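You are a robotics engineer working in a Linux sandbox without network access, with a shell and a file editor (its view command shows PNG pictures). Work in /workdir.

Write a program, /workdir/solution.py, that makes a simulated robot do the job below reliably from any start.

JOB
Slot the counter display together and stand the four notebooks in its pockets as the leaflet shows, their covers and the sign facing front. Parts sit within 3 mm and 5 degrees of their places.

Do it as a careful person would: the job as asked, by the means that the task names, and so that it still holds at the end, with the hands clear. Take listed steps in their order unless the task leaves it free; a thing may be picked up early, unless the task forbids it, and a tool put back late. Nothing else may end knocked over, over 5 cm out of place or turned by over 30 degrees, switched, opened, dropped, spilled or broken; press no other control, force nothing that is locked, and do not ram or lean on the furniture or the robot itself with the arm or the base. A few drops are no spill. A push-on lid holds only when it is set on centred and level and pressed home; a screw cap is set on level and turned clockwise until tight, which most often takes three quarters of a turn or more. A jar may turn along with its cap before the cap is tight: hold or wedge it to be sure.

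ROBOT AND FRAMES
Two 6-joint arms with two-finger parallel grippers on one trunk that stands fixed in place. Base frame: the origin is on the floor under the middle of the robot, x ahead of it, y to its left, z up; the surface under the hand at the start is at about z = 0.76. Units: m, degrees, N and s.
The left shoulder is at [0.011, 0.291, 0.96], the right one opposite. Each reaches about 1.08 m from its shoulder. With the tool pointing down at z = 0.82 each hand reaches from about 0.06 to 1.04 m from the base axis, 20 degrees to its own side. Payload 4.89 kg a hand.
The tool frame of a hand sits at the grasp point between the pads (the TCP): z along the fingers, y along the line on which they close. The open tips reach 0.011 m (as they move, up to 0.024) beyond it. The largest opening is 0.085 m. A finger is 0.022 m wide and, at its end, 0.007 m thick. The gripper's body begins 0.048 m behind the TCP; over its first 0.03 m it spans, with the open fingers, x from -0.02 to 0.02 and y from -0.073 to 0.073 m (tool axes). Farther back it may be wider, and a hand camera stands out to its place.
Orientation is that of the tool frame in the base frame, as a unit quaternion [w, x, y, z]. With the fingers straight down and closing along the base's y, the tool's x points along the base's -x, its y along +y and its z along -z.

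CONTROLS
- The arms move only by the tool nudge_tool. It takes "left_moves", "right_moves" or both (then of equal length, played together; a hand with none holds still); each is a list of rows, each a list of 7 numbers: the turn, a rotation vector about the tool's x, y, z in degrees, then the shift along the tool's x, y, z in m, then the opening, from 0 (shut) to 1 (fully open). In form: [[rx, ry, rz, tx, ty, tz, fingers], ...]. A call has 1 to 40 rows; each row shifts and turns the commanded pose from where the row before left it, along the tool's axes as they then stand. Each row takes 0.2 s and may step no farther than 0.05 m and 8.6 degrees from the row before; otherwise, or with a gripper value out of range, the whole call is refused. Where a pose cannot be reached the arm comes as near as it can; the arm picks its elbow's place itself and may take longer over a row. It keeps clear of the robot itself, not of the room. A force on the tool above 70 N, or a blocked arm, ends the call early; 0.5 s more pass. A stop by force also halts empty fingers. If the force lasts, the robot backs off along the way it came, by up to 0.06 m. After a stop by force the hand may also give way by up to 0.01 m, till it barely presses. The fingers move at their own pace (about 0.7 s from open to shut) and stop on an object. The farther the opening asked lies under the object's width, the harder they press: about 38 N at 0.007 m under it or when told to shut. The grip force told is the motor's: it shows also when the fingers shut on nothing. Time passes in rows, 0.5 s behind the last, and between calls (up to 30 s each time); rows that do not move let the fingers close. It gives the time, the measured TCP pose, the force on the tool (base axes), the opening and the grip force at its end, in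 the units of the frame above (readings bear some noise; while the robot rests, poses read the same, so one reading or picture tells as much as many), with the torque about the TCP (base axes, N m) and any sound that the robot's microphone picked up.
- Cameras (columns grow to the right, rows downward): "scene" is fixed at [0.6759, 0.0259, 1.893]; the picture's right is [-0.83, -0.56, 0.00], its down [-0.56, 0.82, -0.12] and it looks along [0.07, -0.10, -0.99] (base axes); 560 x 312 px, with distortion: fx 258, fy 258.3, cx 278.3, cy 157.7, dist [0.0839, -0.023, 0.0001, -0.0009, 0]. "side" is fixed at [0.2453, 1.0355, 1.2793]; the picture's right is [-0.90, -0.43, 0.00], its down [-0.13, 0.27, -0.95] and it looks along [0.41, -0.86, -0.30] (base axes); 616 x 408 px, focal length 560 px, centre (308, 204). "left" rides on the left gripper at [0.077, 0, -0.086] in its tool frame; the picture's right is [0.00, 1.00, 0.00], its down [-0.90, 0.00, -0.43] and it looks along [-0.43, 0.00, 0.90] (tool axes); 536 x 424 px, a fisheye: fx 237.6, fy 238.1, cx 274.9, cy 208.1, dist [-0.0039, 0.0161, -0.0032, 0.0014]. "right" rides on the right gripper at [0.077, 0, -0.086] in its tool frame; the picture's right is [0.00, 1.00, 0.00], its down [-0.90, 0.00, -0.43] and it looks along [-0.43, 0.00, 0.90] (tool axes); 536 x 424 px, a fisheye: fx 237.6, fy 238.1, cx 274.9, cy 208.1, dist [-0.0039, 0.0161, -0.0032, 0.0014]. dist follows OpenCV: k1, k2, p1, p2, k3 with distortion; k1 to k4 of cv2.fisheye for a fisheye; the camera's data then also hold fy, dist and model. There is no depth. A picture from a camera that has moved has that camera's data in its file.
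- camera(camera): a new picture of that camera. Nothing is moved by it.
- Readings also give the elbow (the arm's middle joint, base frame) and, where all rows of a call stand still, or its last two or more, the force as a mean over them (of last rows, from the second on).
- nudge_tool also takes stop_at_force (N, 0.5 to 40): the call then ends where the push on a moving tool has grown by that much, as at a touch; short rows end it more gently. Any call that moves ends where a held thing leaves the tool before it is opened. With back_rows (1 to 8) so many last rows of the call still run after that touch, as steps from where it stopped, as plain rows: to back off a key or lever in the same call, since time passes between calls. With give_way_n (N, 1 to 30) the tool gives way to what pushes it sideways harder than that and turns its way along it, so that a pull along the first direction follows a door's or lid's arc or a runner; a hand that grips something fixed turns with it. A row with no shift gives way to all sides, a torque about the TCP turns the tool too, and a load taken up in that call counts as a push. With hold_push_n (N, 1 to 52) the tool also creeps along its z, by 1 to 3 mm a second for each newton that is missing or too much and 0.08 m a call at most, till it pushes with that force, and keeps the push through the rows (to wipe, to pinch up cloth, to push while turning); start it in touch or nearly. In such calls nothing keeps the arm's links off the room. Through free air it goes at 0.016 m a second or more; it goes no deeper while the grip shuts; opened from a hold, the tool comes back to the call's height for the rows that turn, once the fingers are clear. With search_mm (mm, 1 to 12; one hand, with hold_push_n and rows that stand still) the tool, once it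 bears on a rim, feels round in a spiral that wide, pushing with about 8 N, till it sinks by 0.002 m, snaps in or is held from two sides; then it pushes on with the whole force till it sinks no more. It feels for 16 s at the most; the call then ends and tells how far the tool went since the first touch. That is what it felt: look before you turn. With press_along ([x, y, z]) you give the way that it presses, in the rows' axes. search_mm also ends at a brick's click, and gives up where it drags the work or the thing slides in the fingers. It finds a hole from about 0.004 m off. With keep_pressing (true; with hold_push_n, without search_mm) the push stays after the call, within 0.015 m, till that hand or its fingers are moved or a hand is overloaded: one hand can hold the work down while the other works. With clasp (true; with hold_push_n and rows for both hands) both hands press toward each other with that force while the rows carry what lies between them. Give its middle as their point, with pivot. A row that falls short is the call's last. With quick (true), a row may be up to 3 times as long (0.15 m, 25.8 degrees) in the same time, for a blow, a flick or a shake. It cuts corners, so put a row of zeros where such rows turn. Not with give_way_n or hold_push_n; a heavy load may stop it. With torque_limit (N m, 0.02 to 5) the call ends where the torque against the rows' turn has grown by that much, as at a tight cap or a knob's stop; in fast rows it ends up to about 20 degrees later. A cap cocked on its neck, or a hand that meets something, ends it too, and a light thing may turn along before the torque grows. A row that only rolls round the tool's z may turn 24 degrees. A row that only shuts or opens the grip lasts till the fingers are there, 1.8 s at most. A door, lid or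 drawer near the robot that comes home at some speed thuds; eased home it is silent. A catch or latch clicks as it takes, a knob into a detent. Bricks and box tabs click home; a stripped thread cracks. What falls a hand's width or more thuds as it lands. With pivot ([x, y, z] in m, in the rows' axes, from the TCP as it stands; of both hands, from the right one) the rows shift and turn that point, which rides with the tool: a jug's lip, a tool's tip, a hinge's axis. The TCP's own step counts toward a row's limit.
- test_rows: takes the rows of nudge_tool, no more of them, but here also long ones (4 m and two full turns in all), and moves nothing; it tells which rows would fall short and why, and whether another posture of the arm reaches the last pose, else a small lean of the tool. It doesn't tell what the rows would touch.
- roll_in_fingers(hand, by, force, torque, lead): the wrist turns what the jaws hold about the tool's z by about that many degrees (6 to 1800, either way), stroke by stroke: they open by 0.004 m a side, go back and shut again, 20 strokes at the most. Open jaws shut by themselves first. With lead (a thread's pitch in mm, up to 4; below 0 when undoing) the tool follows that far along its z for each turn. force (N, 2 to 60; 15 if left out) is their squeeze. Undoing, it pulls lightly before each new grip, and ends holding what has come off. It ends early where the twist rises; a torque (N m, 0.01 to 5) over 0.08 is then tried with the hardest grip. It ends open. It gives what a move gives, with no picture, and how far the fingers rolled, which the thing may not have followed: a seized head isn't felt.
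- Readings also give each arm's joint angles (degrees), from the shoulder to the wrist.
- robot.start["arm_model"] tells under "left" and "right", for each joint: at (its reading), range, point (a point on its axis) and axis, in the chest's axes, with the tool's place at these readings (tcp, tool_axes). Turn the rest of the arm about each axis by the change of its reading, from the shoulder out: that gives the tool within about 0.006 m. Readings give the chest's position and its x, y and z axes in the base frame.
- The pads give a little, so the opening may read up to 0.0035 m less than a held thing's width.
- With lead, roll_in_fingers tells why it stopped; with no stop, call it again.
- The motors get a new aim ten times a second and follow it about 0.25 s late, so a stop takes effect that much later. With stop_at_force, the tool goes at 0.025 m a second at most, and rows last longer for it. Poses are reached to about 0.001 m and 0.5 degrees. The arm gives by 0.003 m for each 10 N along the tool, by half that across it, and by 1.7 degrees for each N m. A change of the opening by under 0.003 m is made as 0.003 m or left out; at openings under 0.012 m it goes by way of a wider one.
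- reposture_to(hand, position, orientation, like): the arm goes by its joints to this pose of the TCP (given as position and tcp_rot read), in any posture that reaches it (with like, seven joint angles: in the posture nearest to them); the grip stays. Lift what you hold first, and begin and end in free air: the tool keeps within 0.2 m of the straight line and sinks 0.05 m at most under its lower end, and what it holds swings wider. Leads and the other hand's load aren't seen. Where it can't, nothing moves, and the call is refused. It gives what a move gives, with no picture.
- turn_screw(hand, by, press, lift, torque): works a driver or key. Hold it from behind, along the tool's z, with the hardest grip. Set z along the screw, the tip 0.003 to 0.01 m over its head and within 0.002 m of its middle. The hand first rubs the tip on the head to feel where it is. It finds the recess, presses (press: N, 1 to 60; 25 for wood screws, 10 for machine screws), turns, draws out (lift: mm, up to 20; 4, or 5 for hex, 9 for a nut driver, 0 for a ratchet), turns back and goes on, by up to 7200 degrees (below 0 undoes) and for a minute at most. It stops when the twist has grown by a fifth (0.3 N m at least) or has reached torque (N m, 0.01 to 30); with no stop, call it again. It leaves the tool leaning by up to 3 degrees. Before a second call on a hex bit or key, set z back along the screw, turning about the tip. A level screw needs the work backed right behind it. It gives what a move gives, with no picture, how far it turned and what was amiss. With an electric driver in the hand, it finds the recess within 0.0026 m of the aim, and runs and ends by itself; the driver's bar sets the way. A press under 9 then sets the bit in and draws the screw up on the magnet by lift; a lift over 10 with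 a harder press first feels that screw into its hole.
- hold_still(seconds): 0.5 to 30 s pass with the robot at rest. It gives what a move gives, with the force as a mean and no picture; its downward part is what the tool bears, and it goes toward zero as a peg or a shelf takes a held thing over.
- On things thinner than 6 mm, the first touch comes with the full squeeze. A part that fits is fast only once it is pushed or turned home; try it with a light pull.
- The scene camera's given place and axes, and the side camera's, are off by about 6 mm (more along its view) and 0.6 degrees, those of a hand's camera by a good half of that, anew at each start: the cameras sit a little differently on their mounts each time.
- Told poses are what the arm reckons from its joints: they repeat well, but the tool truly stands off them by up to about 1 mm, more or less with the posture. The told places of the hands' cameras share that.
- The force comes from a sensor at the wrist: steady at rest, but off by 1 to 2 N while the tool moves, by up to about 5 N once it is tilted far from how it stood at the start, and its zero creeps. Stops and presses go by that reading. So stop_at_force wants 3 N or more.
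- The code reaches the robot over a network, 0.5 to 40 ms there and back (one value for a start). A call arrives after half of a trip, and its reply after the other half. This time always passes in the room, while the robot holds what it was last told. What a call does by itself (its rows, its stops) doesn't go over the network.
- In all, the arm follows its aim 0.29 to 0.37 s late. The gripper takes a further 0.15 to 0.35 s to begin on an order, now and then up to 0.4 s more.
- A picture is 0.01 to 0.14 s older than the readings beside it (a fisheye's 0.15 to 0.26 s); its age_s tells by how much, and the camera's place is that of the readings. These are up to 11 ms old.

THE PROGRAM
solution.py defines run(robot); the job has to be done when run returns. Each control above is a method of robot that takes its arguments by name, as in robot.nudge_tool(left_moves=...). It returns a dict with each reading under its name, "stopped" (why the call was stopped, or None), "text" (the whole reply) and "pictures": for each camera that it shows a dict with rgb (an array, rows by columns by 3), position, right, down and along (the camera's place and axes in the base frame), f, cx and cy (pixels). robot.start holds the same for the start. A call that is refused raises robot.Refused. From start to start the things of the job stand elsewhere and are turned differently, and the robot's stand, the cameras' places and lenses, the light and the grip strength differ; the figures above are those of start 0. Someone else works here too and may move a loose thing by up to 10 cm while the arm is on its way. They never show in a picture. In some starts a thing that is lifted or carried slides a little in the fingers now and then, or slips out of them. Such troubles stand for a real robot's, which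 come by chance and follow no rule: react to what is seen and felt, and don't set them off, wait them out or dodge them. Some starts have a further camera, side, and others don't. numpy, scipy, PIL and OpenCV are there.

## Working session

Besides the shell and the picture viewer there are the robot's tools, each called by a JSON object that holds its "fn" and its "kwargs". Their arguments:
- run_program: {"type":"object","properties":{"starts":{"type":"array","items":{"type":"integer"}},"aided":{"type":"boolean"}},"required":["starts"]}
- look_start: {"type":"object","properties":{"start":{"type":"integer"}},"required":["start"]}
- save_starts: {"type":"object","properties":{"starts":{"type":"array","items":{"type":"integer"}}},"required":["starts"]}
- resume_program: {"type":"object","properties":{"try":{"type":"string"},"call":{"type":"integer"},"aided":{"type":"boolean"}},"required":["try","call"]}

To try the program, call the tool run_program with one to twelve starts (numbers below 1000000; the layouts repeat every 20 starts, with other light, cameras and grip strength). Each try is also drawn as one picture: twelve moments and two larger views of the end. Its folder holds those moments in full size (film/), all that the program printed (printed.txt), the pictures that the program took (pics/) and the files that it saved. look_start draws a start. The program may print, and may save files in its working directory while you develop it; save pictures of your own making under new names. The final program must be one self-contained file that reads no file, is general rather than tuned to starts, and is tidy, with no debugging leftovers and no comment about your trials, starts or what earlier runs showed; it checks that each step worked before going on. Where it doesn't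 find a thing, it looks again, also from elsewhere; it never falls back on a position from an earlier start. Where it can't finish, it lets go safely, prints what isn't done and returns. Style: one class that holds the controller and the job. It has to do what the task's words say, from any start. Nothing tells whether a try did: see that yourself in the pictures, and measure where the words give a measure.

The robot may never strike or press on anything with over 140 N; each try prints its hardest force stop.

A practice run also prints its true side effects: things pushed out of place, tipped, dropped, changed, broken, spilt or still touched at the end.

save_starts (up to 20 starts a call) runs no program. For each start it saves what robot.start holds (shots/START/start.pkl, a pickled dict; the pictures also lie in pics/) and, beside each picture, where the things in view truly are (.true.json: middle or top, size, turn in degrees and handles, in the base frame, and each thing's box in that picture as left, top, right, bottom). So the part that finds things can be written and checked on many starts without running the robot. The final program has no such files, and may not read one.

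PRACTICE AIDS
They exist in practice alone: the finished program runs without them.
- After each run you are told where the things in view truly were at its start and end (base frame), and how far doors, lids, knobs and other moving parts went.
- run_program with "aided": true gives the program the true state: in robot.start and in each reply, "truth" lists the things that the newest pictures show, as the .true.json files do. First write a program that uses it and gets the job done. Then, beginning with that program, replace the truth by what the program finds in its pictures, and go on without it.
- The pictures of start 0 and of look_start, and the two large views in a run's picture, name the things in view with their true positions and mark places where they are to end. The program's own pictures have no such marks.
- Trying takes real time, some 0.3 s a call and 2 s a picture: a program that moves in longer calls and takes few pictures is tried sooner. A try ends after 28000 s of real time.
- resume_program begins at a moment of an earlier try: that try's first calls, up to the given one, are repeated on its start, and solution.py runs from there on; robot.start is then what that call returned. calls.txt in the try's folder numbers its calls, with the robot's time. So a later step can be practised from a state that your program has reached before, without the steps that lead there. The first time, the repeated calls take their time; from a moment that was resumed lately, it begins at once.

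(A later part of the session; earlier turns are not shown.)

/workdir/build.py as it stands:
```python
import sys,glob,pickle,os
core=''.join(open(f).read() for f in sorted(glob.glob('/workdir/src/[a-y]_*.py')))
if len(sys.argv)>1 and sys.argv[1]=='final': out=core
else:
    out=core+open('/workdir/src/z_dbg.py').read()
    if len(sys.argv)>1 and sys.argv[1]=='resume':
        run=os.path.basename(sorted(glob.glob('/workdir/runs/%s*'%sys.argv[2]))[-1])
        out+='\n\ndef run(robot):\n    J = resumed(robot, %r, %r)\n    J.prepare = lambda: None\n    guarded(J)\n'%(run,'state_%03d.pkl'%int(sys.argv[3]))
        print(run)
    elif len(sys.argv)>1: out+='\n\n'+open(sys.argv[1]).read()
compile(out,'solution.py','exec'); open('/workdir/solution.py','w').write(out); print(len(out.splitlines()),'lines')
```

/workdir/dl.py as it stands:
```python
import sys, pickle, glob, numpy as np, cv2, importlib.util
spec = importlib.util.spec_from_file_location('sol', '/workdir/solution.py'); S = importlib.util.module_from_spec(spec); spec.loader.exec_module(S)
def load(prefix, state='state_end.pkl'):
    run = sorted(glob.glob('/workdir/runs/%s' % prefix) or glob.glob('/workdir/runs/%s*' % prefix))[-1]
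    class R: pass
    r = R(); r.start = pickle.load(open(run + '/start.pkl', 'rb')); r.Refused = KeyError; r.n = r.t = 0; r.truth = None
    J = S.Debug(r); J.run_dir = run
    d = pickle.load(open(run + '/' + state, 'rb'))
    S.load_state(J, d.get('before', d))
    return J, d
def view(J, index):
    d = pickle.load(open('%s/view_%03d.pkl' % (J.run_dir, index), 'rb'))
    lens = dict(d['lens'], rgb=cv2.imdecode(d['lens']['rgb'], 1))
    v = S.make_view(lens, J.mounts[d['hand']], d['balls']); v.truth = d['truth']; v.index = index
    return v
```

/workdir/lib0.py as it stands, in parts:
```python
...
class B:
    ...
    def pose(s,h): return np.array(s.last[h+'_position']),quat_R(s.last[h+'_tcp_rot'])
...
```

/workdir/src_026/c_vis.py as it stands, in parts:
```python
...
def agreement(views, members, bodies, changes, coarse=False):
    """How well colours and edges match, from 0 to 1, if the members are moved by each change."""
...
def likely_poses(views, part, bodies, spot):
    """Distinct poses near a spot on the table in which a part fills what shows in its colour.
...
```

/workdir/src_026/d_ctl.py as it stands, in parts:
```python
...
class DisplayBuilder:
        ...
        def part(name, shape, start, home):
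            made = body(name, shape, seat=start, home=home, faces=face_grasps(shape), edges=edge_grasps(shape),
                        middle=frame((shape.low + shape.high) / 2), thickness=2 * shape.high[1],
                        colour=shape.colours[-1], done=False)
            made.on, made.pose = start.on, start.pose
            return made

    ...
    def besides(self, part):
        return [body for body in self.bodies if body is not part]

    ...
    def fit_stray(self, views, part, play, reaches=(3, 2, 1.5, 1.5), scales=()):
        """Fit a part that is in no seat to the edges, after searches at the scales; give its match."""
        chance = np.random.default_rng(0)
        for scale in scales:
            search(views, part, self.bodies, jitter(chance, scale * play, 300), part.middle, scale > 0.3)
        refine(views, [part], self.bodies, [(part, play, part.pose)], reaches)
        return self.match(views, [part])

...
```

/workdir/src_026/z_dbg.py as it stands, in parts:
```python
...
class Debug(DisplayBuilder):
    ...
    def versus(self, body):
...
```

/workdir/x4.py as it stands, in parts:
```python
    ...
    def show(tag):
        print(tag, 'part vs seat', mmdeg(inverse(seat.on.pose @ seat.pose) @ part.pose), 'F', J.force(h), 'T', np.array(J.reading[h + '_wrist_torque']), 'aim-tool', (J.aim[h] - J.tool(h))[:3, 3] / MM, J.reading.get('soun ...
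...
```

```bash
cd /workdir && python3 build.py && ls runs/*/case_*_trace.pkl | wc -l && ls runs/*/case_*_trace.pkl | tr '\n' ' ' && timeout 500 python3 t_hunt.py 024_start3
```

```text
2424 lines
59
runs/021_start14/case_012_trace.pkl runs/021_start14/case_015_trace.pkl runs/021_start14/case_018_trace.pkl runs/021_start14/case_021_trace.pkl runs/021_start14/case_024_trace.pkl runs/021_start9/case_012_trace.pkl runs/021_start9/case_015_trace.pkl runs/021_start9/case_018_trace.pkl runs/021_start9/case_021_trace.pkl runs/021_start9/case_024_trace.pkl runs/022_start9/case_015_trace.pkl runs/022_start9/case_028_trace.pkl runs/022_start9/case_033_trace.pkl runs/022_start9/case_039_trace.pkl runs/022_start9/case_043_trace.pkl runs/023_start9/case_016_trace.pkl runs/023_start9/case_020_trace.pkl runs/023_start9/case_024_trace.pkl runs/023_start9/case_029_trace.pkl runs/023_start9/case_040_trace.pkl runs/023_start9/case_042_trace.pkl runs/023_start9/case_044_trace.pkl runs/023_start9/case_048_trace.pkl runs/023_start9/case_051_trace.pkl runs/023_start9/case_054_trace.pkl runs/024_start11/case_030_trace.pkl runs/024_start11/case_033_trace.pkl runs/024_start11/case_036_trace.pkl runs/024_start11/case_039_trace.pkl runs/024_start11/case_042_trace.pkl runs/024_start11/case_045_trace.pkl runs/024_start11/case_048_trace.pkl runs/024_start11/case_051_trace.pkl runs/024_start11/case_054_trace.pkl runs/024_start11/case_057_trace.pkl runs/024_start11/case_060_trace.pkl runs/024_start11/case_063_trace.pkl runs/024_start11/case_066_trace.pkl runs/024_start11/case_069_trace.pkl runs/024_start11/case_072_trace.pkl runs/024_start11/case_075_trace.pkl runs/024_start13/case_066_trace.pkl runs/024_start13/case_070_trace.pkl runs/024_start13/case_074_trace.pkl runs/024_start13/case_078_trace.pkl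 runs/024_start13/case_082_trace.pkl runs/024_start19/case_022_trace.pkl runs/024_start3/case_040_trace.pkl runs/024_start3/case_044_trace.pkl runs/024_start3/case_048_trace.pkl runs/024_start3/case_052_trace.pkl runs/024_start3/case_057_trace.pkl runs/027_start9/case_016_trace.pkl runs/027_start9/case_021_trace.pkl runs/027_start9/case_033_trace.pkl runs/027_start9/case_043_trace.pkl runs/027_start9/case_055_trace.pkl runs/027_start9/case_056_trace.pkl runs/027_start9/case_057_trace.pkl 024_start3 040 medium panel True [0.99 0.74] sup 0.73 print 0.00 normal [ 0.86 -0.   -0.51] vs truth [-0.11 -0.11 -0.58] yaw -0.0 tilt 31 9s
024_start3 044 medium panel False [1.   0.02] sup 0.48 print 0.00 normal [ 0.86 -0.   -0.51] vs truth [-164.32  -44.11   -0.58] yaw -0.0 tilt 31 9s
024_start3 048 medium panel True [0.99 0.79] sup 0.77 print 0.00 normal [ 0.86  0.   -0.5 ] vs truth [-0.04 -0.03 -0.21] yaw 0.1 tilt 31 8s
024_start3 052 medium panel True [0.99 0.48] sup 0.58 print 0.00 normal [ 0.97 -0.   -0.26] vs truth [-8.71 -0.21  3.45] yaw -0.0 tilt 30 8s
024_start3 057 medium panel True [1.   0.78] sup 0.81 print 0.00 normal [ 0.81 -0.   -0.59] vs truth [-1.24  0.04 -0.45] yaw -0.0 tilt 38 9s
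```

```bash
cd /workdir && cat > t_cand.py <<'E'
from dl import *
import time
B=S.DisplayBuilder
for a in sys.argv[1:]:
    run,c=a.split(':'); J,d=load(run,'case_%03d_trace.pkl'%int(c)); part=[p for p in J.parts if p.name==d['body']][0]
    J.bodies=J.besides(part); V=[view(J,i) for i in d['views']]; J.robot.truth=sum([v.truth or [] for v in V],[])
    spot=np.r_[d['spot'][:2],J.table]; C=list(S.likely_poses(V,part,J.bodies,spot)); J.bodies.append(part)
    print(a,spot,[ (t['centre'],t.get('tilt')) for t in J.robot.truth if part.name.split()[0] in t['name']][:1])
    for r,part.pose,play in C:
        p0=part.pose; s=B.fit_stray(J,V,part,play,scales=(1,0.7,0.5,0.3))
        print('  r %.2f'%r,play is S.FLAT_PLAY,(p0@part.middle)[:3,3]/S.MM,p0[:3,1],p0[:3,0],'->',S.agreement(V,[part],J.bodies,S.STILL)[:,0],'sup %.2f'%part.support,part.pose[:3,1],J.versus(part))
    cv2.imwrite('v/show.png',np.vstack([np.hstack([v.lens['rgb'][...,::-1] for v in V[k:k+2]]) for k in (0,2)]))
E
python3 t_cand.py 024_start3:44 024_start3:52
```

```text
024_start3:44 [ 0.53 -0.01  0.76] [([0.693, 0.035, 0.795], 31)]
  r 0.57 True [270.63 170.77 761.27] [-0.  0. -1.] [-0.  1.  0.] -> [0.8 0.3] sup 0.35 [-0.  0. -1.] vs truth [-407.74  142.55  -33.73] yaw -0.2 tilt 31
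  r 0.52 True [274.34 172.69 761.27] [ 0. -0.  1.] [-0.04  1.    0.  ] -> [0.81 0.34] sup 0.37 [ 0. -0.  1.] vs truth [-407.74  152.45  -33.73] yaw -0.2 tilt 31
  r 0.81 False [670.59  37.2  795.3 ] [ 0.95 -0.04  0.31] [0.04 1.   0.02] -> [0.98 0.34] sup 0.45 [ 0.92 -0.    0.39] vs truth [-25.95   2.93 -14.7 ] yaw 0.3 tilt 31
  r 0.80 False [666.28  38.21 794.22] [ 0.91 -0.05  0.41] [-0.05 -1.   -0.01] -> [0.98 0.35] sup 0.47 [ 0.89 -0.    0.46] vs truth [-37.1    4.23  -8.5 ] yaw -2.8 tilt 31
  r 0.79 False [679.75  36.51 798.32] [-0.98  0.01 -0.17] [ 0.01  1.   -0.01] -> [0.99 0.31] sup 0.44 [-0.98  0.03 -0.2 ] vs truth [-25.15   3.01   0.25] yaw -2.4 tilt 31
  r 0.79 False [671.42  37.91 798.38] [-0.94  0.04 -0.35] [-0.03 -1.   -0.04] -> [0.98 0.33] sup 0.43 [-0.92  0.   -0.38] vs truth [-28.68   2.13  -9.  ] yaw 0.3 tilt 31
  r 0.79 False [662.8   42.95 797.66] [-0.89  0.04 -0.45] [-0.09 -0.99  0.09] -> [0.98 0.37] sup 0.47 [-0.88  0.   -0.47] vs truth [-45.97  10.09   7.76] yaw -0.2 tilt 31
  r 0.78 False [663.93  39.56 796.11] [-0.9   0.04 -0.43] [ 0.07  1.   -0.03] -> [0.98 0.25] sup 0.28 [-0.9  -0.01 -0.44] vs truth [-38.39   4.03  -2.97] yaw -1.2 tilt 31
  r 0.77 False [674.73  38.18 805.32] [-0.97 -0.04 -0.23] [ 0.01 -0.99  0.13] -> [0.98 0.32] sup 0.39 [-1.    0.01  0.07] vs truth [-20.46  -3.25  12.27] yaw -0.3 tilt 31
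  r 0.75 False [670.19  28.61 811.84] [-0.95 -0.03 -0.3 ] [ 0.01  0.99 -0.12] -> [0.98 0.33] sup 0.38 [-1.    0.03 -0.09] vs truth [-28.55  -0.06  16.37] yaw -1.9 tilt 31
024_start3:52 [ 0.53 -0.01  0.76] [([0.693, 0.035, 0.796], 30)]
  r 0.55 True [270.77 171.45 761.27] [-0. -0. -1.] [ 0.01  1.   -0.  ] -> [0.81 0.3 ] sup 0.35 [-0. -0. -1.] vs truth [-407.7   145.75  -34.73] yaw -0.1 tilt 30
  r 0.52 True [281.07 169.85 761.26] [-0. -0.  1.] [-0.05  1.    0.  ] -> [0.82 0.35] sup 0.38 [-0. -0.  1.] vs truth [-407.73  147.33  -34.74] yaw -0.1 tilt 30
  r 0.79 False [671.45  40.24 796.59] [-0.97  0.05 -0.25] [ 0.06  1.   -0.02] -> [0.99 0.33] sup 0.46 [-0.95  0.02 -0.32] vs truth [-29.1    2.66  -2.08] yaw -2.7 tilt 30
  r 0.78 False [669.25  29.62 794.32] [ 0.91 -0.01  0.42] [0.01 1.   0.02] -> [0.97 0.31] sup 0.37 [0.89 0.03 0.45] vs truth [-30.43   0.61 -15.37] yaw 1.1 tilt 30
  r 0.78 False [671.72  40.39 798.77] [-0.96  0.06 -0.26] [-0.06 -1.    0.02] -> [0.98 0.32] sup 0.43 [-0.93  0.   -0.37] vs truth [-34.02   1.53   3.43] yaw -0.0 tilt 30
  r 0.78 False [666.97  39.82 795.91] [ 0.86 -0.02  0.51] [ 0.01 -1.   -0.05] -> [0.97 0.3 ] sup 0.43 [ 0.9  -0.    0.45] vs truth [-29.59  -0.21 -12.52] yaw 1.3 tilt 30
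  r 0.76 False [674.57  41.4  800.05] [ 0.99 -0.06  0.11] [-0.07 -1.    0.07] -> [0.99 0.46] sup 0.55 [ 0.98 -0.01 -0.21] vs truth [-10.56  -0.18   4.24] yaw -0.3 tilt 30
  r 0.75 False [665.63  41.05 808.1 ] [-0.97  0.07 -0.21] [-0.11 -0.98  0.16] -> [0.98 0.29] sup 0.37 [-1.    0.04 -0.03] vs truth [-24.36   5.67  12.92] yaw -2.4 tilt 30
  r 0.75 False [676.64  43.96 797.88] [ 1.   -0.05  0.04] [ 0.05  1.   -0.02] -> [0.99 0.33] sup 0.45 [ 0.99 -0.   -0.15] vs truth [-14.49   0.16   6.77] yaw -0.2 tilt 30
  r 0.74 False [678.49  40.69 794.71] [-0.4  -0.01 -0.91] [ 0.05  1.   -0.03] -> [0.98 0.38] sup 0.48 [-0.47 -0.08 -0.88] vs truth [ -3.86   0.91 -14.13] yaw -3.9 tilt 30
```

View /workdir/v/show.png

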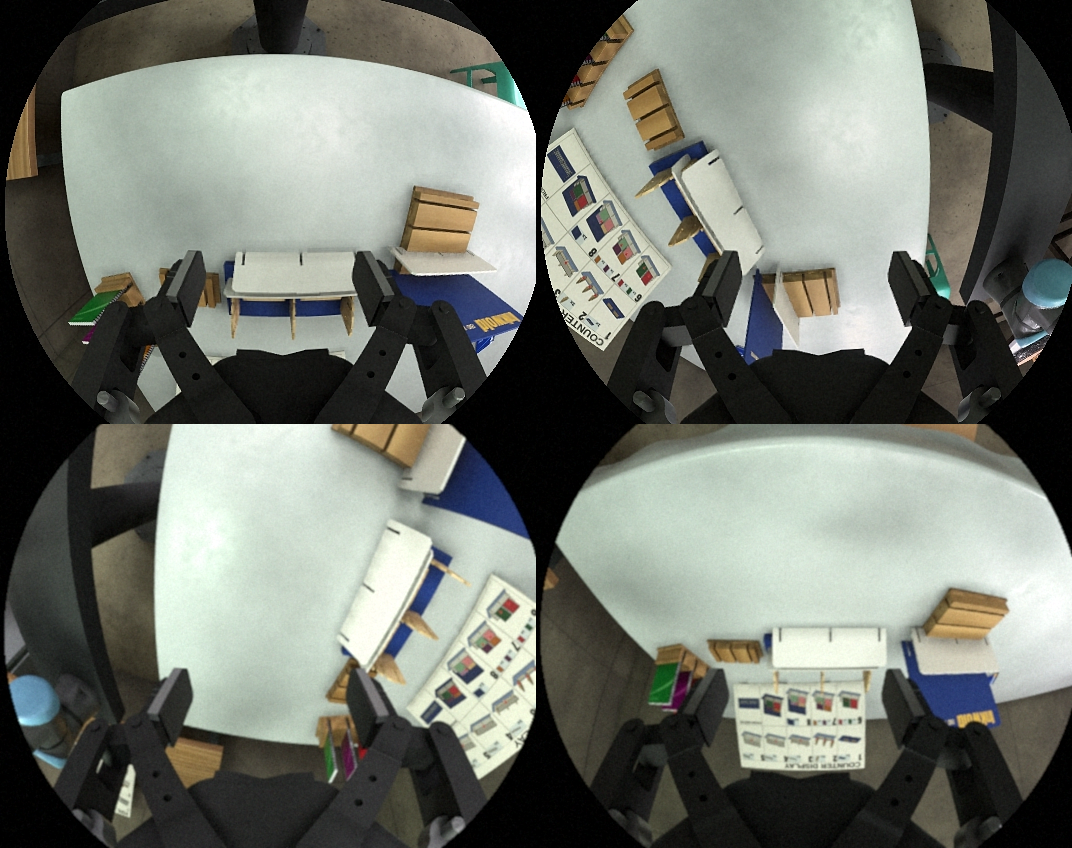

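```bash
cd /workdir && grep -h "final .*notebook" runs/0{17,20,24}_*/log.txt | sed 's/^\[[^]]*\] final //' | sort | awk '{print}' | cut -c1-80 | head -90
```

```text
green notebook [  19.25 -366.5   -12.  ] tilt 0 [0.768, 0.914]
green notebook [  32.25 -335.5   -12.  ] tilt 0 [0.768, 0.914]
green notebook [  39.25 -315.5   -12.  ] tilt 0 [0.768, 0.914]
green notebook [ -37.75 -342.5   -12.  ] tilt 0 [0.768, 0.914]
green notebook [ -50.75 -297.5   -12.  ] tilt 0 [0.768, 0.914]
green notebook [ 1.25 -0.5   0.  ] tilt 0 [0.78, 0.926]
green notebook [ 2.25 -1.5   0.  ] tilt 0 [0.78, 0.926]
green notebook [ 4.25 -0.5   0.  ] tilt 4 [0.78, 0.926]
green notebook [-0.75  0.5   0.  ] tilt 0 [0.78, 0.926]
green notebook [-0.75 -0.5   0.  ] tilt 0 [0.78, 0.926]
green notebook [0.25 0.5  0.  ] tilt 0 [0.78, 0.926]
green notebook [0.25 0.5  0.  ] tilt 0 [0.78, 0.926]
green notebook [0.25 0.5  0.  ] tilt 0 [0.78, 0.926]
green notebook [0.25 1.5  0.  ] tilt 0 [0.78, 0.926]
green notebook [1.15 0.07 0.  ] tilt 0 [0.78, 0.926]
green notebook [1.25 0.5  0.  ] tilt 0 [0.78, 0.926]
green notebook [1.25 0.5  0.  ] tilt 0 [0.78, 0.926]
green notebook [3.25 0.5  0.  ] tilt 4 [0.78, 0.926]
green notebook [3.25 0.5  0.  ] tilt 5 [0.78, 0.926]
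orange notebook [  23.25 -418.5   -42.  ] tilt 0 [0.768, 0.914]
orange notebook [  53.25 -464.5   -42.  ] tilt 0 [0.768, 0.914]
orange notebook [  66.25 -430.5   -42.  ] tilt 0 [0.768, 0.914]
orange notebook [ -12.75 -102.5   -30.  ] tilt 5 [0.78, 0.926]
orange notebook [ -14.75 -103.5   -30.  ] tilt 0 [0.78, 0.926]
orange notebook [ -53.75 -445.5   -42.  ] tilt 0 [0.768, 0.914]
orange notebook [ -66.75 -400.5   -42.  ] tilt 0 [0.768, 0.914]
orange notebook [ 1.25 -0.5   0.  ] tilt 0 [0.81, 0.956]
orange notebook [ 1.25 -2.5   0.  ] tilt 0 [0.81, 0.956]
orange notebook [-0.75  0.5   0.  ] tilt 0 [0.81, 0.956]
orange notebook [-0.75 -0.5   0.  ] tilt 0 [0.81, 0.956]
orange notebook [0.25 0.5  0.  ] tilt 0 [0.81, 0.956]
orange notebook [4.25 1.5  0.  ] tilt 3 [0.81, 0.956]
orange notebook [4.25 1.5  0.  ] tilt 3 [0.81, 0.956]
orange notebook [4.25 1.5  0.  ] tilt 4 [0.81, 0.956]
orange notebook [4.35 2.36 0.  ] tilt 3 [0.81, 0.956]
orange notebook [5.25 1.5  0.  ] tilt 3 [0.81, 0.956]
orange notebook [5.25 2.5  0.  ] tilt 3 [0.81, 0.956]
orange notebook [5.25 2.5  0.  ] tilt 3 [0.81, 0.956]
purple notebook [  23.25 -315.5   -42.  ] tilt 0 [0.768, 0.914]
purple notebook [  53.25 -361.5   -42.  ] tilt 0 [0.768, 0.914]
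purple notebook [  66.25 -327.5   -42.  ] tilt 0 [0.768, 0.914]
purple notebook [ -53.75 -342.5   -42.  ] tilt 0 [0.768, 0.914]
purple notebook [ -66.75 -297.5   -42.  ] tilt 0 [0.768, 0.914]
purple notebook [ 0.25 -0.5   0.  ] tilt 0 [0.81, 0.956]
purple notebook [ 0.25 -2.5   0.  ] tilt 0 [0.81, 0.956]
purple notebook [ 4.25 -0.5   0.  ] tilt 4 [0.81, 0.956]
purple notebook [ 5.25 -0.5   0.  ] tilt 3 [0.81, 0.956]
purple notebook [-0.75 -0.5   0.  ] tilt 0 [0.81, 0.956]
purple notebook [-12.75   0.5  -30.  ] tilt 5 [0.78, 0.926]
purple notebook [-14.75  -0.5  -30.  ] tilt 0 [0.78, 0.926]
purple notebook [0.25 0.5  0.  ] tilt 0 [0.81, 0.956]
purple notebook [0.25 1.5  0.  ] tilt 0 [0.81, 0.956]
purple notebook [4.25 0.5  0.  ] tilt 3 [0.81, 0.956]
purple notebook [4.25 1.5  0.  ] tilt 2 [0.81, 0.956]
purple notebook [4.25 1.5  0.  ] tilt 3 [0.81, 0.956]
purple notebook [4.25 1.5  0.  ] tilt 3 [0.81, 0.956]
purple notebook [5.15 1.35 0.  ] tilt 3 [0.81, 0.956]
red notebook [   1.25 -103.5     0.  ] tilt 0 [0.78, 0.926]
red notebook [   3.25 -102.5     0.  ] tilt 5 [0.78, 0.926]
red notebook [  39.25 -418.5   -12.  ] tilt 0 [0.768, 0.914]
red notebook [  69.25 -464.5   -12.  ] tilt 0 [0.768, 0.914]
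red notebook [  82.25 -430.5   -12.  ] tilt 0 [0.768, 0.914]
red notebook [ -37.75 -445.5   -12.  ] tilt 0 [0.768, 0.914]
red notebook [ -50.75 -400.5   -12.  ] tilt 0 [0.768, 0.914]
red notebook [ 0.25 -1.5   0.  ] tilt 0 [0.78, 0.926]
red notebook [ 1.25 -1.5   0.  ] tilt 0 [0.78, 0.926]
red notebook [ 1.25 -2.5   0.  ] tilt 0 [0.78, 0.926]
red notebook [ 3.25 -2.5   0.  ] tilt 5 [0.78, 0.926]
red notebook [ 3.35 -0.92  0.  ] tilt 5 [0.78, 0.926]
red notebook [ 4.25 -1.5   0.  ] tilt 4 [0.78, 0.926]
red notebook [-0.75  0.5   0.  ] tilt 1 [0.78, 0.926]
red notebook [-0.75 -0.5   0.  ] tilt 0 [0.78, 0.926]
red notebook [0.25 0.5  0.  ] tilt 0 [0.78, 0.926]
red notebook [2.25 0.5  0.  ] tilt 0 [0.78, 0.926]
red notebook [4.25 0.5  0.  ] tilt 5 [0.78, 0.926]
red notebook [4.25 0.5  0.  ] tilt 5 [0.78, 0.926]
```

```bash
cd /workdir && for r in runs/0{15,16,17,18,19,20,24}_*; do echo -n "$r: "; grep -h "final .*notebook" $r/log.txt | sed 's/^\[[^]]*\] final //; s/ notebook//; s/\[0\.[78].*//' | tr -s ' ' | tr '\n' ' '; echo; done; grep -n "POCKETS = " -B1 -A1 src_01[357]/a_geo.py src_020/a_geo.py
```

```text
runs/015_start1: green green display notebook [ 13.25 -322.5 -12. ] tilt 0 red green display notebook [ 13.25 -425.5 -12. ] tilt 0 purple green display notebook [ -2.75 -322.5 -42. ] tilt 0 orange green display notebook [ -2.75 -425.5 -42. ] tilt 0 
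runs/015_start10: green green display notebook [-0.28 0.4 0. ] tilt 0 red red display notebook [-0.9 -0.67 0. ] tilt 0 purple purple display notebook [-0.45 5.3 0. ] tilt 3 orange orange display notebook [-0.08 1.22 0. ] tilt 0 
runs/015_start11: green green display notebook [ 19.25 -367.5 -12. ] tilt 0 red purple display notebook [ 69.25 -465.5 -12. ] tilt 0 purple purple display notebook [ 53.25 -362.5 -42. ] tilt 0 orange purple display notebook [ 53.25 -465.5 -42. ] tilt 0 
runs/015_start12: green green display notebook [ 1.25 -1.5 0. ] tilt 0 red red display notebook [ 0.25 -3.5 0. ] tilt 0 purple purple display notebook [ 1.25 -0.5 0. ] tilt 0 orange orange display notebook [ 0.25 -0.5 0. ] tilt 0 
runs/015_start3: green green display notebook [0.25 0.5 0. ] tilt 0 red red display notebook [ 0.25 -0.5 0. ] tilt 0 purple purple display notebook [-0.75 0.5 0. ] tilt 0 orange red display notebook [-15.75 -0.5 -30. ] tilt 0 
runs/015_start4: green green display notebook [ 40.44 -250.07 -12. ] tilt 0 red green display notebook [ 0.2 -344.88 -12. ] tilt 0 purple green display notebook [ 25.72 -243.82 -42. ] tilt 0 orange green display notebook [ -14.53 -338.63 -42. ] tilt 0 
runs/015_start6: green green display notebook [ 1.25 -1.5 0. ] tilt 0 red red display notebook [ 1.25 -0.5 0. ] tilt 0 purple purple display notebook [0.25 0.5 0. ] tilt 0 orange orange display notebook [ 1.25 -0.5 0. ] tilt 0 
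runs/015_start7: green green display notebook [-0.75 -0.5 0. ] tilt 0 red red display notebook [ 0.25 -2.5 0. ] tilt 0 purple purple display notebook [ 0.25 -0.5 0. ] tilt 0 orange orange display notebook [ 0.25 -0.5 0. ] tilt 0 
runs/016_start1: 
runs/017_start10: green [0.25 0.5 0. ] tilt 0  red [4.25 0.5 0. ] tilt 5  purple [4.25 1.5 0. ] tilt 3  orange [5.25 1.5 0. ] tilt 3  
runs/017_start13: green [ -37.75 -342.5 -12. ] tilt 0  red [ -37.75 -445.5 -12. ] tilt 0  purple [ -53.75 -342.5 -42. ] tilt 0  orange [ -53.75 -445.5 -42. ] tilt 0  
runs/017_start14: green [ 4.25 -0.5 0. ] tilt 4  red [ 4.25 -1.5 0. ] tilt 4  purple [ 5.25 -0.5 0. ] tilt 3  orange [5.25 2.5 0. ] tilt 3  
runs/017_start15: green [1.15 0.07 0. ] tilt 0  red [ 3.35 -0.92 0. ] tilt 5  purple [5.15 1.35 0. ] tilt 3  orange [4.35 2.36 0. ] tilt 3  
runs/017_start16: green [3.25 0.5 0. ] tilt 4  red [ 3.25 -2.5 0. ] tilt 5  purple [ 4.25 -0.5 0. ] tilt 4  orange [4.25 1.5 0. ] tilt 4  
runs/017_start4: green [1.25 0.5 0. ] tilt 0  red [-0.75 -0.5 0. ] tilt 0  purple [4.25 0.5 0. ] tilt 3  orange [4.25 1.5 0. ] tilt 3  
runs/017_start6: green [0.25 0.5 0. ] tilt 0  red [-0.75 0.5 0. ] tilt 1  purple [4.25 1.5 0. ] tilt 2  orange [5.25 2.5 0. ] tilt 3  
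runs/017_start7: green [0.25 1.5 0. ] tilt 0  red [4.25 0.5 0. ] tilt 5  purple [4.25 1.5 0. ] tilt 3  orange [4.25 1.5 0. ] tilt 3  
runs/018_start4: 
runs/019_start4: green [ -0.5 -273.32 -12. ] tilt 0  red [ -11.27 -375.75 -12. ] tilt 0  purple [ -16.41 -271.64 -42. ] tilt 0  orange [ -27.18 -374.08 -42. ] tilt 0  
runs/020_start17: green [ -50.75 -297.5 -12. ] tilt 0  red [ -50.75 -400.5 -12. ] tilt 0  purple [ -66.75 -297.5 -42. ] tilt 0  orange [ -66.75 -400.5 -42. ] tilt 0  
runs/020_start18: green [-0.75 0.5 0. ] tilt 0  red [ 0.25 -1.5 0. ] tilt 0  purple [ 0.25 -2.5 0. ] tilt 0  orange [-0.75 -0.5 0. ] tilt 0  
runs/020_start19: green [ 32.25 -335.5 -12. ] tilt 0  red [ 82.25 -430.5 -12. ] tilt 0  purple [ 66.25 -327.5 -42. ] tilt 0  orange [ 66.25 -430.5 -42. ] tilt 0  
runs/020_start4: green [ 39.25 -315.5 -12. ] tilt 0  red [ 39.25 -418.5 -12. ] tilt 0  purple [ 23.25 -315.5 -42. ] tilt 0  orange [ 23.25 -418.5 -42. ] tilt 0  
runs/020_start6: green [ 2.25 -1.5 0. ] tilt 0  red [ 1.25 -1.5 0. ] tilt 0  purple [-0.75 -0.5 0. ] tilt 0  orange [ 1.25 -2.5 0. ] tilt 0  
runs/020_start7: green [0.25 0.5 0. ] tilt 0  red [ 1.25 -2.5 0. ] tilt 0  purple [ 0.25 -0.5 0. ] tilt 0  orange [ 1.25 -0.5 0. ] tilt 0  
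runs/024_start1: green [-0.75 -0.5 0. ] tilt 0  red [0.25 0.5 0. ] tilt 0  purple [0.25 1.5 0. ] tilt 0  orange [-0.75 0.5 0. ] tilt 0  
runs/024_start11: green [ 19.25 -366.5 -12. ] tilt 0  red [ 69.25 -464.5 -12. ] tilt 0  purple [ 53.25 -361.5 -42. ] tilt 0  orange [ 53.25 -464.5 -42. ] tilt 0  
runs/024_start13: green [3.25 0.5 0. ] tilt 5  red [ 3.25 -102.5 0. ] tilt 5  purple [-12.75 0.5 -30. ] tilt 5  orange [ -12.75 -102.5 -30. ] tilt 5  
runs/024_start19: green [1.25 0.5 0. ] tilt 0  red [2.25 0.5 0. ] tilt 0  purple [0.25 0.5 0. ] tilt 0  orange [0.25 0.5 0. ] tilt 0  
runs/024_start3: green [ 1.25 -0.5 0. ] tilt 0  red [ 1.25 -103.5 0. ] tilt 0  purple [-14.75 -0.5 -30. ] tilt 0  orange [ -14.75 -103.5 -30. ] tilt 0  
src_013/a_geo.py-207-# A little ahead of its pocket's middle a notebook has no room to stay leaning.
src_013/a_geo.py:208:POCKETS = {"green": (-24.25, -51.5, BASE_TOP), "red": (-24.25, 51.5, BASE_TOP),
src_013/a_geo.py-209-           "purple": (-8.25, -51.5, RISER_TOP), "orange": (-8.25, 51.5, RISER_TOP)}
--
src_015/a_geo.py-208-# A little ahead of its pocket's middle a notebook has no room to stay leaning.
src_015/a_geo.py:209:POCKETS = {"green": (-24.25, -51.5, BASE_TOP), "red": (-24.25, 51.5, BASE_TOP),
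src_015/a_geo.py-210-           "purple": (-8.25, -51.5, RISER_TOP), "orange": (-8.25, 51.5, RISER_TOP)}
--
src_017/a_geo.py-208-# A little ahead of its pocket's middle a notebook has no room to stay leaning.
src_017/a_geo.py:209:POCKETS = {"green": (-24.25, -51.5, BASE_TOP), "red": (-24.25, 51.5, BASE_TOP),
src_017/a_geo.py-210-           "purple": (-8.25, -51.5, RISER_TOP), "orange": (-8.25, 51.5, RISER_TOP)}
--
src_020/a_geo.py-208-# A little ahead of its pocket's middle a notebook has no room to stay leaning.
src_020/a_geo.py:209:POCKETS = {"green": (-24.25, -51.5, BASE_TOP), "red": (-24.25, 51.5, BASE_TOP),
src_020/a_geo.py-210-           "purple": (-8.25, -51.5, RISER_TOP), "orange": (-8.25, 51.5, RISER_TOP)}grep: runs/016_start1/log.txt: No such file or directory
grep: runs/018_start4/log.txt: No such file or directory
```

```bash
cd /workdir && sed -n '/MOVE green/,/tip_up/p' runs/024_start13/log.txt | cut -c1-220; diff src_017/e_job.py src_020/e_job.py | head -150
```

```text
[282  705s] === MOVE green notebook to base right x 0 z -7 lean 0 flip 1 cost 0.06
[286  716s] locate notebook rack True agree [0.79 0.73] sup [0.61 0.72 0.71 0.75 0.57] moved [ 4.15 -1.45 -0.05] [-0.05  0.03  0.45] vs truth [-3.01 -1.45 -0.52] yaw 0.3 tilt 0 case 56
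[289  724s] locate notebook rack True agree [0.76 0.7 ] sup [0.65 0.78 0.72 0.61 0.78] moved [-0.02  1.11 -0.63] [ 0.07 -0.02 -0.31] vs truth [-1.93 -1.55 -1.16] yaw -0.0 tilt 0 case 57
[292  730s] grip right x 0 z -7 lean 0 flip 1 gap 7.2 force 30.9 final True
[299  750s] hold green notebook vs seat [ -2.08   0.31 101.67] [-0.12 -0.23  0.42] | in hand [-0.63 -0.06  0.41] [-0.02  0.    0.05] | holder [-0.96 -2.7  -1.47] [-0.04  0.06 -0.1 ] sup 0.65 0.82 case 58
[302  753s] hold green notebook vs seat [-0.1   0.16 83.33] [ 0.24 -0.   -0.07] | in hand [0.46 0.06 0.06] [-0.04 -0.03  0.04] | holder [ 0.27 -0.13 -0.11] [-0.01 -0.   -0.03] sup 0.74 0.79 case 59
[303  756s] lower 4 vs seat [-0.2  -0.1  69.93] [ 0.16  0.08 -0.07] dF [-0.3  0.  -0.4]
[304  763s] lower 4 vs seat [ 0.16  0.86 -0.07] [ 0.32 -0.08  0.09] dF [ 0.  -0.1  1.6]
[308  768s] seated green notebook True [-0.28 -0.33 -0.34] [-0.3   0.04  0.34] sup 0.83 vs truth [-0.97 -2.06 -1.86] yaw 0.4 tilt 0 case 60
[308  768s] === MOVE red notebook to base right x 0 z -7 lean -15 flip 1 cost 0.20
[314  784s] locate notebook rack True agree [0.66 0.67] sup [0.62 0.68 0.84 0.74] moved [-0.28  0.69  0.18] [-0.05 -0.   -0.44] vs truth [-1.18 -1.36 -0.98] yaw -0.5 tilt 0 case 61
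[317  791s] locate notebook rack True agree [0.64 0.69] sup [0.49 0.71 0.87 0.66] moved [0.49 0.15 0.98] [-0.04  0.05  0.24] vs truth [-1.09 -1.9   0.01] yaw -0.2 tilt 0 case 62
[320  798s] grip right x 0 z -7 lean -15 flip 1 gap 7.2 force 31.3 final True
[322  808s]   send right 45 {} err [-33.42 133.   -22.26] [ 0.15  0.04 -0.18] F [-1.  -0.6  0.3] gap 0.0 stopped in row 34 (right hand): the held thing left the tool; the commanded pose is now the measured one []
[322  808s] !!! FAIL RuntimeError('the red notebook left the fingers')
[322  808s] === MOVE red notebook to base left x 0 z -11 lean 0 flip 0 cost 0.06
[333  838s] locate base True agree [0.9  0.63] sup [0.53 0.66 0.65 0.66 0.57 0.45 0.46 0.44] moved [0.66 0.36 0.02] [ 0.05 -0.12 -0.26] vs truth [-0.39 -1.46 -1.58] yaw -0.2 tilt 0 case 63
[333  838s] locate panel rack True agree [0.89 0.72] sup [0.55 0.75] moved [ 1.84 -0.48  0.82] [0.05 0.05 0.07] vs truth [ 0.16 -1.2  -0.33] yaw -0.1 tilt 0 case 64
[333  838s] locate cheek rack True agree [0.83 0.56] sup [0.54] moved [0.49 0.36 1.11] [-0.07 -0.01  0.1 ] vs truth [-2.82 -0.87  0.2 ] yaw -0.1 tilt 0 case 65
[333  838s] !!! hunt red notebook True at [568.15  66.56 808.19] normal [1.   0.01 0.01] up [ 0.01 -1.    0.01] sup 0.79 vs truth [-1.85  0.56  1.19] yaw 36.4 tilt 90 case 66
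[333  838s] take left faces F [ 0.4 -0.6  0.8] [-0.2 -1.2 -0.5]
[336  869s] sight False red notebook [ 0. -0. -0.] [-0.  0.  0.] match 0.28 sup 0.51 vs truth [-1.85  0.56  1.19] yaw 36.4 tilt 90 case 67
[339  876s] grip left x 0 z -4 lean 30 flip 0 gap 7.2 force 31.1 final True
[341  885s]   send left 29 {} err [-28.09 -90.66 110.54] [ 17.67  42.04 -13.61] F [ 1.  -0.8 -0.6] gap 0.0 stopped in row 17 (left hand): the held thing left the tool; the commanded pose is now the measured one []
[341  885s] !!! FAIL RuntimeError('the red notebook left the fingers')
[341  885s] === MOVE red notebook to base left x 0 z 0 lean 0 flip 0 cost 0.06
[355  926s] locate base True agree [0.9  0.63] sup [0.48 0.72 0.65 0.7  0.69 0.53 0.43 0.46] moved [-0.26  2.    0.72] [0.04 0.01 0.09] vs truth [-0.64  0.53 -0.86] yaw -0.2 tilt 0 case 68
[355  926s] locate cheek rack True agree [0.92 0.61] sup [0.53] moved [-0.17 -0.44  0.25] [-0.    0.    0.09] vs truth [-2.95 -1.32  0.45] yaw -0.0 tilt 0 case 69
[355  926s] !!! hunt red notebook True at [559.59  94.27 761.72] normal [ 0.  0. -1.] up [ 0.34 -0.94 -0.  ] sup 0.60 vs truth [-1.41 -2.73 -2.28] yaw -0.2 tilt 90 case 70
[355  926s] !!! tip_up left along [ 0.34 -0.94  0.  ] cost 0.02 final True
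220,221c220,224
<     def pressing_pose(self, hand, part, corner, rise):
<         """A free tool pose that has the shut finger tips on a corner of the seated part."""
---
>     def pressing_way(self, hand, part, corner, rise):
>         """Free tool poses that bring the shut finger tips before, over and onto a part's corner.
> 
>         The hand leans only in the part's plane, so that it does not push the part over;
>         an upright hand bears on the top edge beside the corner."""
224,225c227,229
<         options = lattice((12, 6, 20, 28), (0, 10, 20, -10, 30), around(90, 30))
<         tools = np.array([place @ turn("y", outward * corner.outward) @ turn("x", forward) @ upright
---
>         options = lattice((0, 12, 20, 28, 34, 40), (0, -3, -5), around(90, 30))
>         tools = np.array([place @ shift(y=across * MM) @ turn("y", lean * corner.outward)
>                           @ shift(x=(0.04 * lean if lean else -20) * corner.outward * MM) @ upright
227,228c231,233
<                           for outward, forward, yaw in options])
<         joints, ease = solve_joints(self.arms[hand], np.r_[tools, shift(z=rise) @ tools])
---
>                           for lean, across, yaw in options])
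>         ways = np.array([shift(z=rise) @ tools @ shift(z=-0.03), shift(z=rise) @ tools, tools])
>         joints, ease = solve_joints(self.arms[hand], np.concatenate(ways))
230,231c235,236
<         room = np.where(ease > 15, room, 0).reshape(2, -1).min(0)
<         if room.max() < 2 * MM:
---
>         room = np.where(ease > 15, room, 0).reshape(3, -1).min(0)
>         if room.max() < 3 * MM:
233,234c238,239
<         costs = np.abs(options - (12, 0, 10)) @ (1, 1, 0.05) + 2 * np.maximum(0, 7 - room / MM)
<         return tools[np.where(room < 2 * MM, np.inf, costs).argmin()]
---
>         costs = np.abs(options - (12, 0, 10)) @ (1, 1, 0.1) + 8 * np.maximum(0, 7 - room / MM)
>         return ways[:, np.where(room < 3 * MM, np.inf, costs).argmin()]
236,240c241,247
<     def press(self, tools, force):
<         """Press down toward the tool poses; give the most by which a hand stays above its pose."""
<         self.lines({hand: shift(z=-0.004 - 0.0006 * force) @ tool for hand, tool in tools.items()},
<                    0.003, 0, stop_at_force=force)
<         return max((inverse(tool) @ self.tool(hand))[2, 3] / tool[2, 2] for hand, tool in tools.items())
---
>     def press(self, tools, depth):
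>         """Aim that far under the tool poses; tell whether each hand comes to bear at its pose."""
>         goals = {hand: shift(z=-depth) @ tool for hand, tool in tools.items()}
>         if not self.lines(goals, 0.003, stop_at_force=40):
>             self.aim.update(goals)
>         return all(-5 * MM < (inverse(tool) @ self.tool(hand))[2, 3] / tool[2, 2] < MM
>                    for hand, tool in tools.items())
244c251
<         rise, tools = max(0.0, self.height(part, part.seat)) + 0.015, {}
---
>         rise, before, over, tools = max(0.0, self.height(part, part.seat)) + 0.018, {}, {}, {}
247,250c254,260
<             tools[hand] = self.pressing_pose(hand, part, corners[hand], rise)
<             self.travel(hand, shift(z=rise) @ tools[hand], 0.0)
<         home = any(self.press(tools, force) < 1.5 * MM for force in (14, 14, 26, 40))
<         self.lines({hand: shift(z=rise) @ tool for hand, tool in tools.items()}, 0.01)
---
>             before[hand], over[hand], tools[hand] = self.pressing_way(hand, part, corners[hand], rise)
>             self.set_fingers(hand, 0.0)
>             self.travel(hand, before[hand])
>         blocked = self.lines(over, 0.005, stop_at_force=5)
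>         home = not blocked and any(self.press(tools, depth) for depth in (0.009, 0.015))
>         self.lines(over, 0.005, 0)
>         self.lines(before, 0.01)
329c339,341
<             self.press_home(panel)
---
>             panel.done = False
>             self.persist(self.press_home, panel)
>             panel.done = True
341c353
<         self.persist(self.settle)
---
>         self.settle()
```

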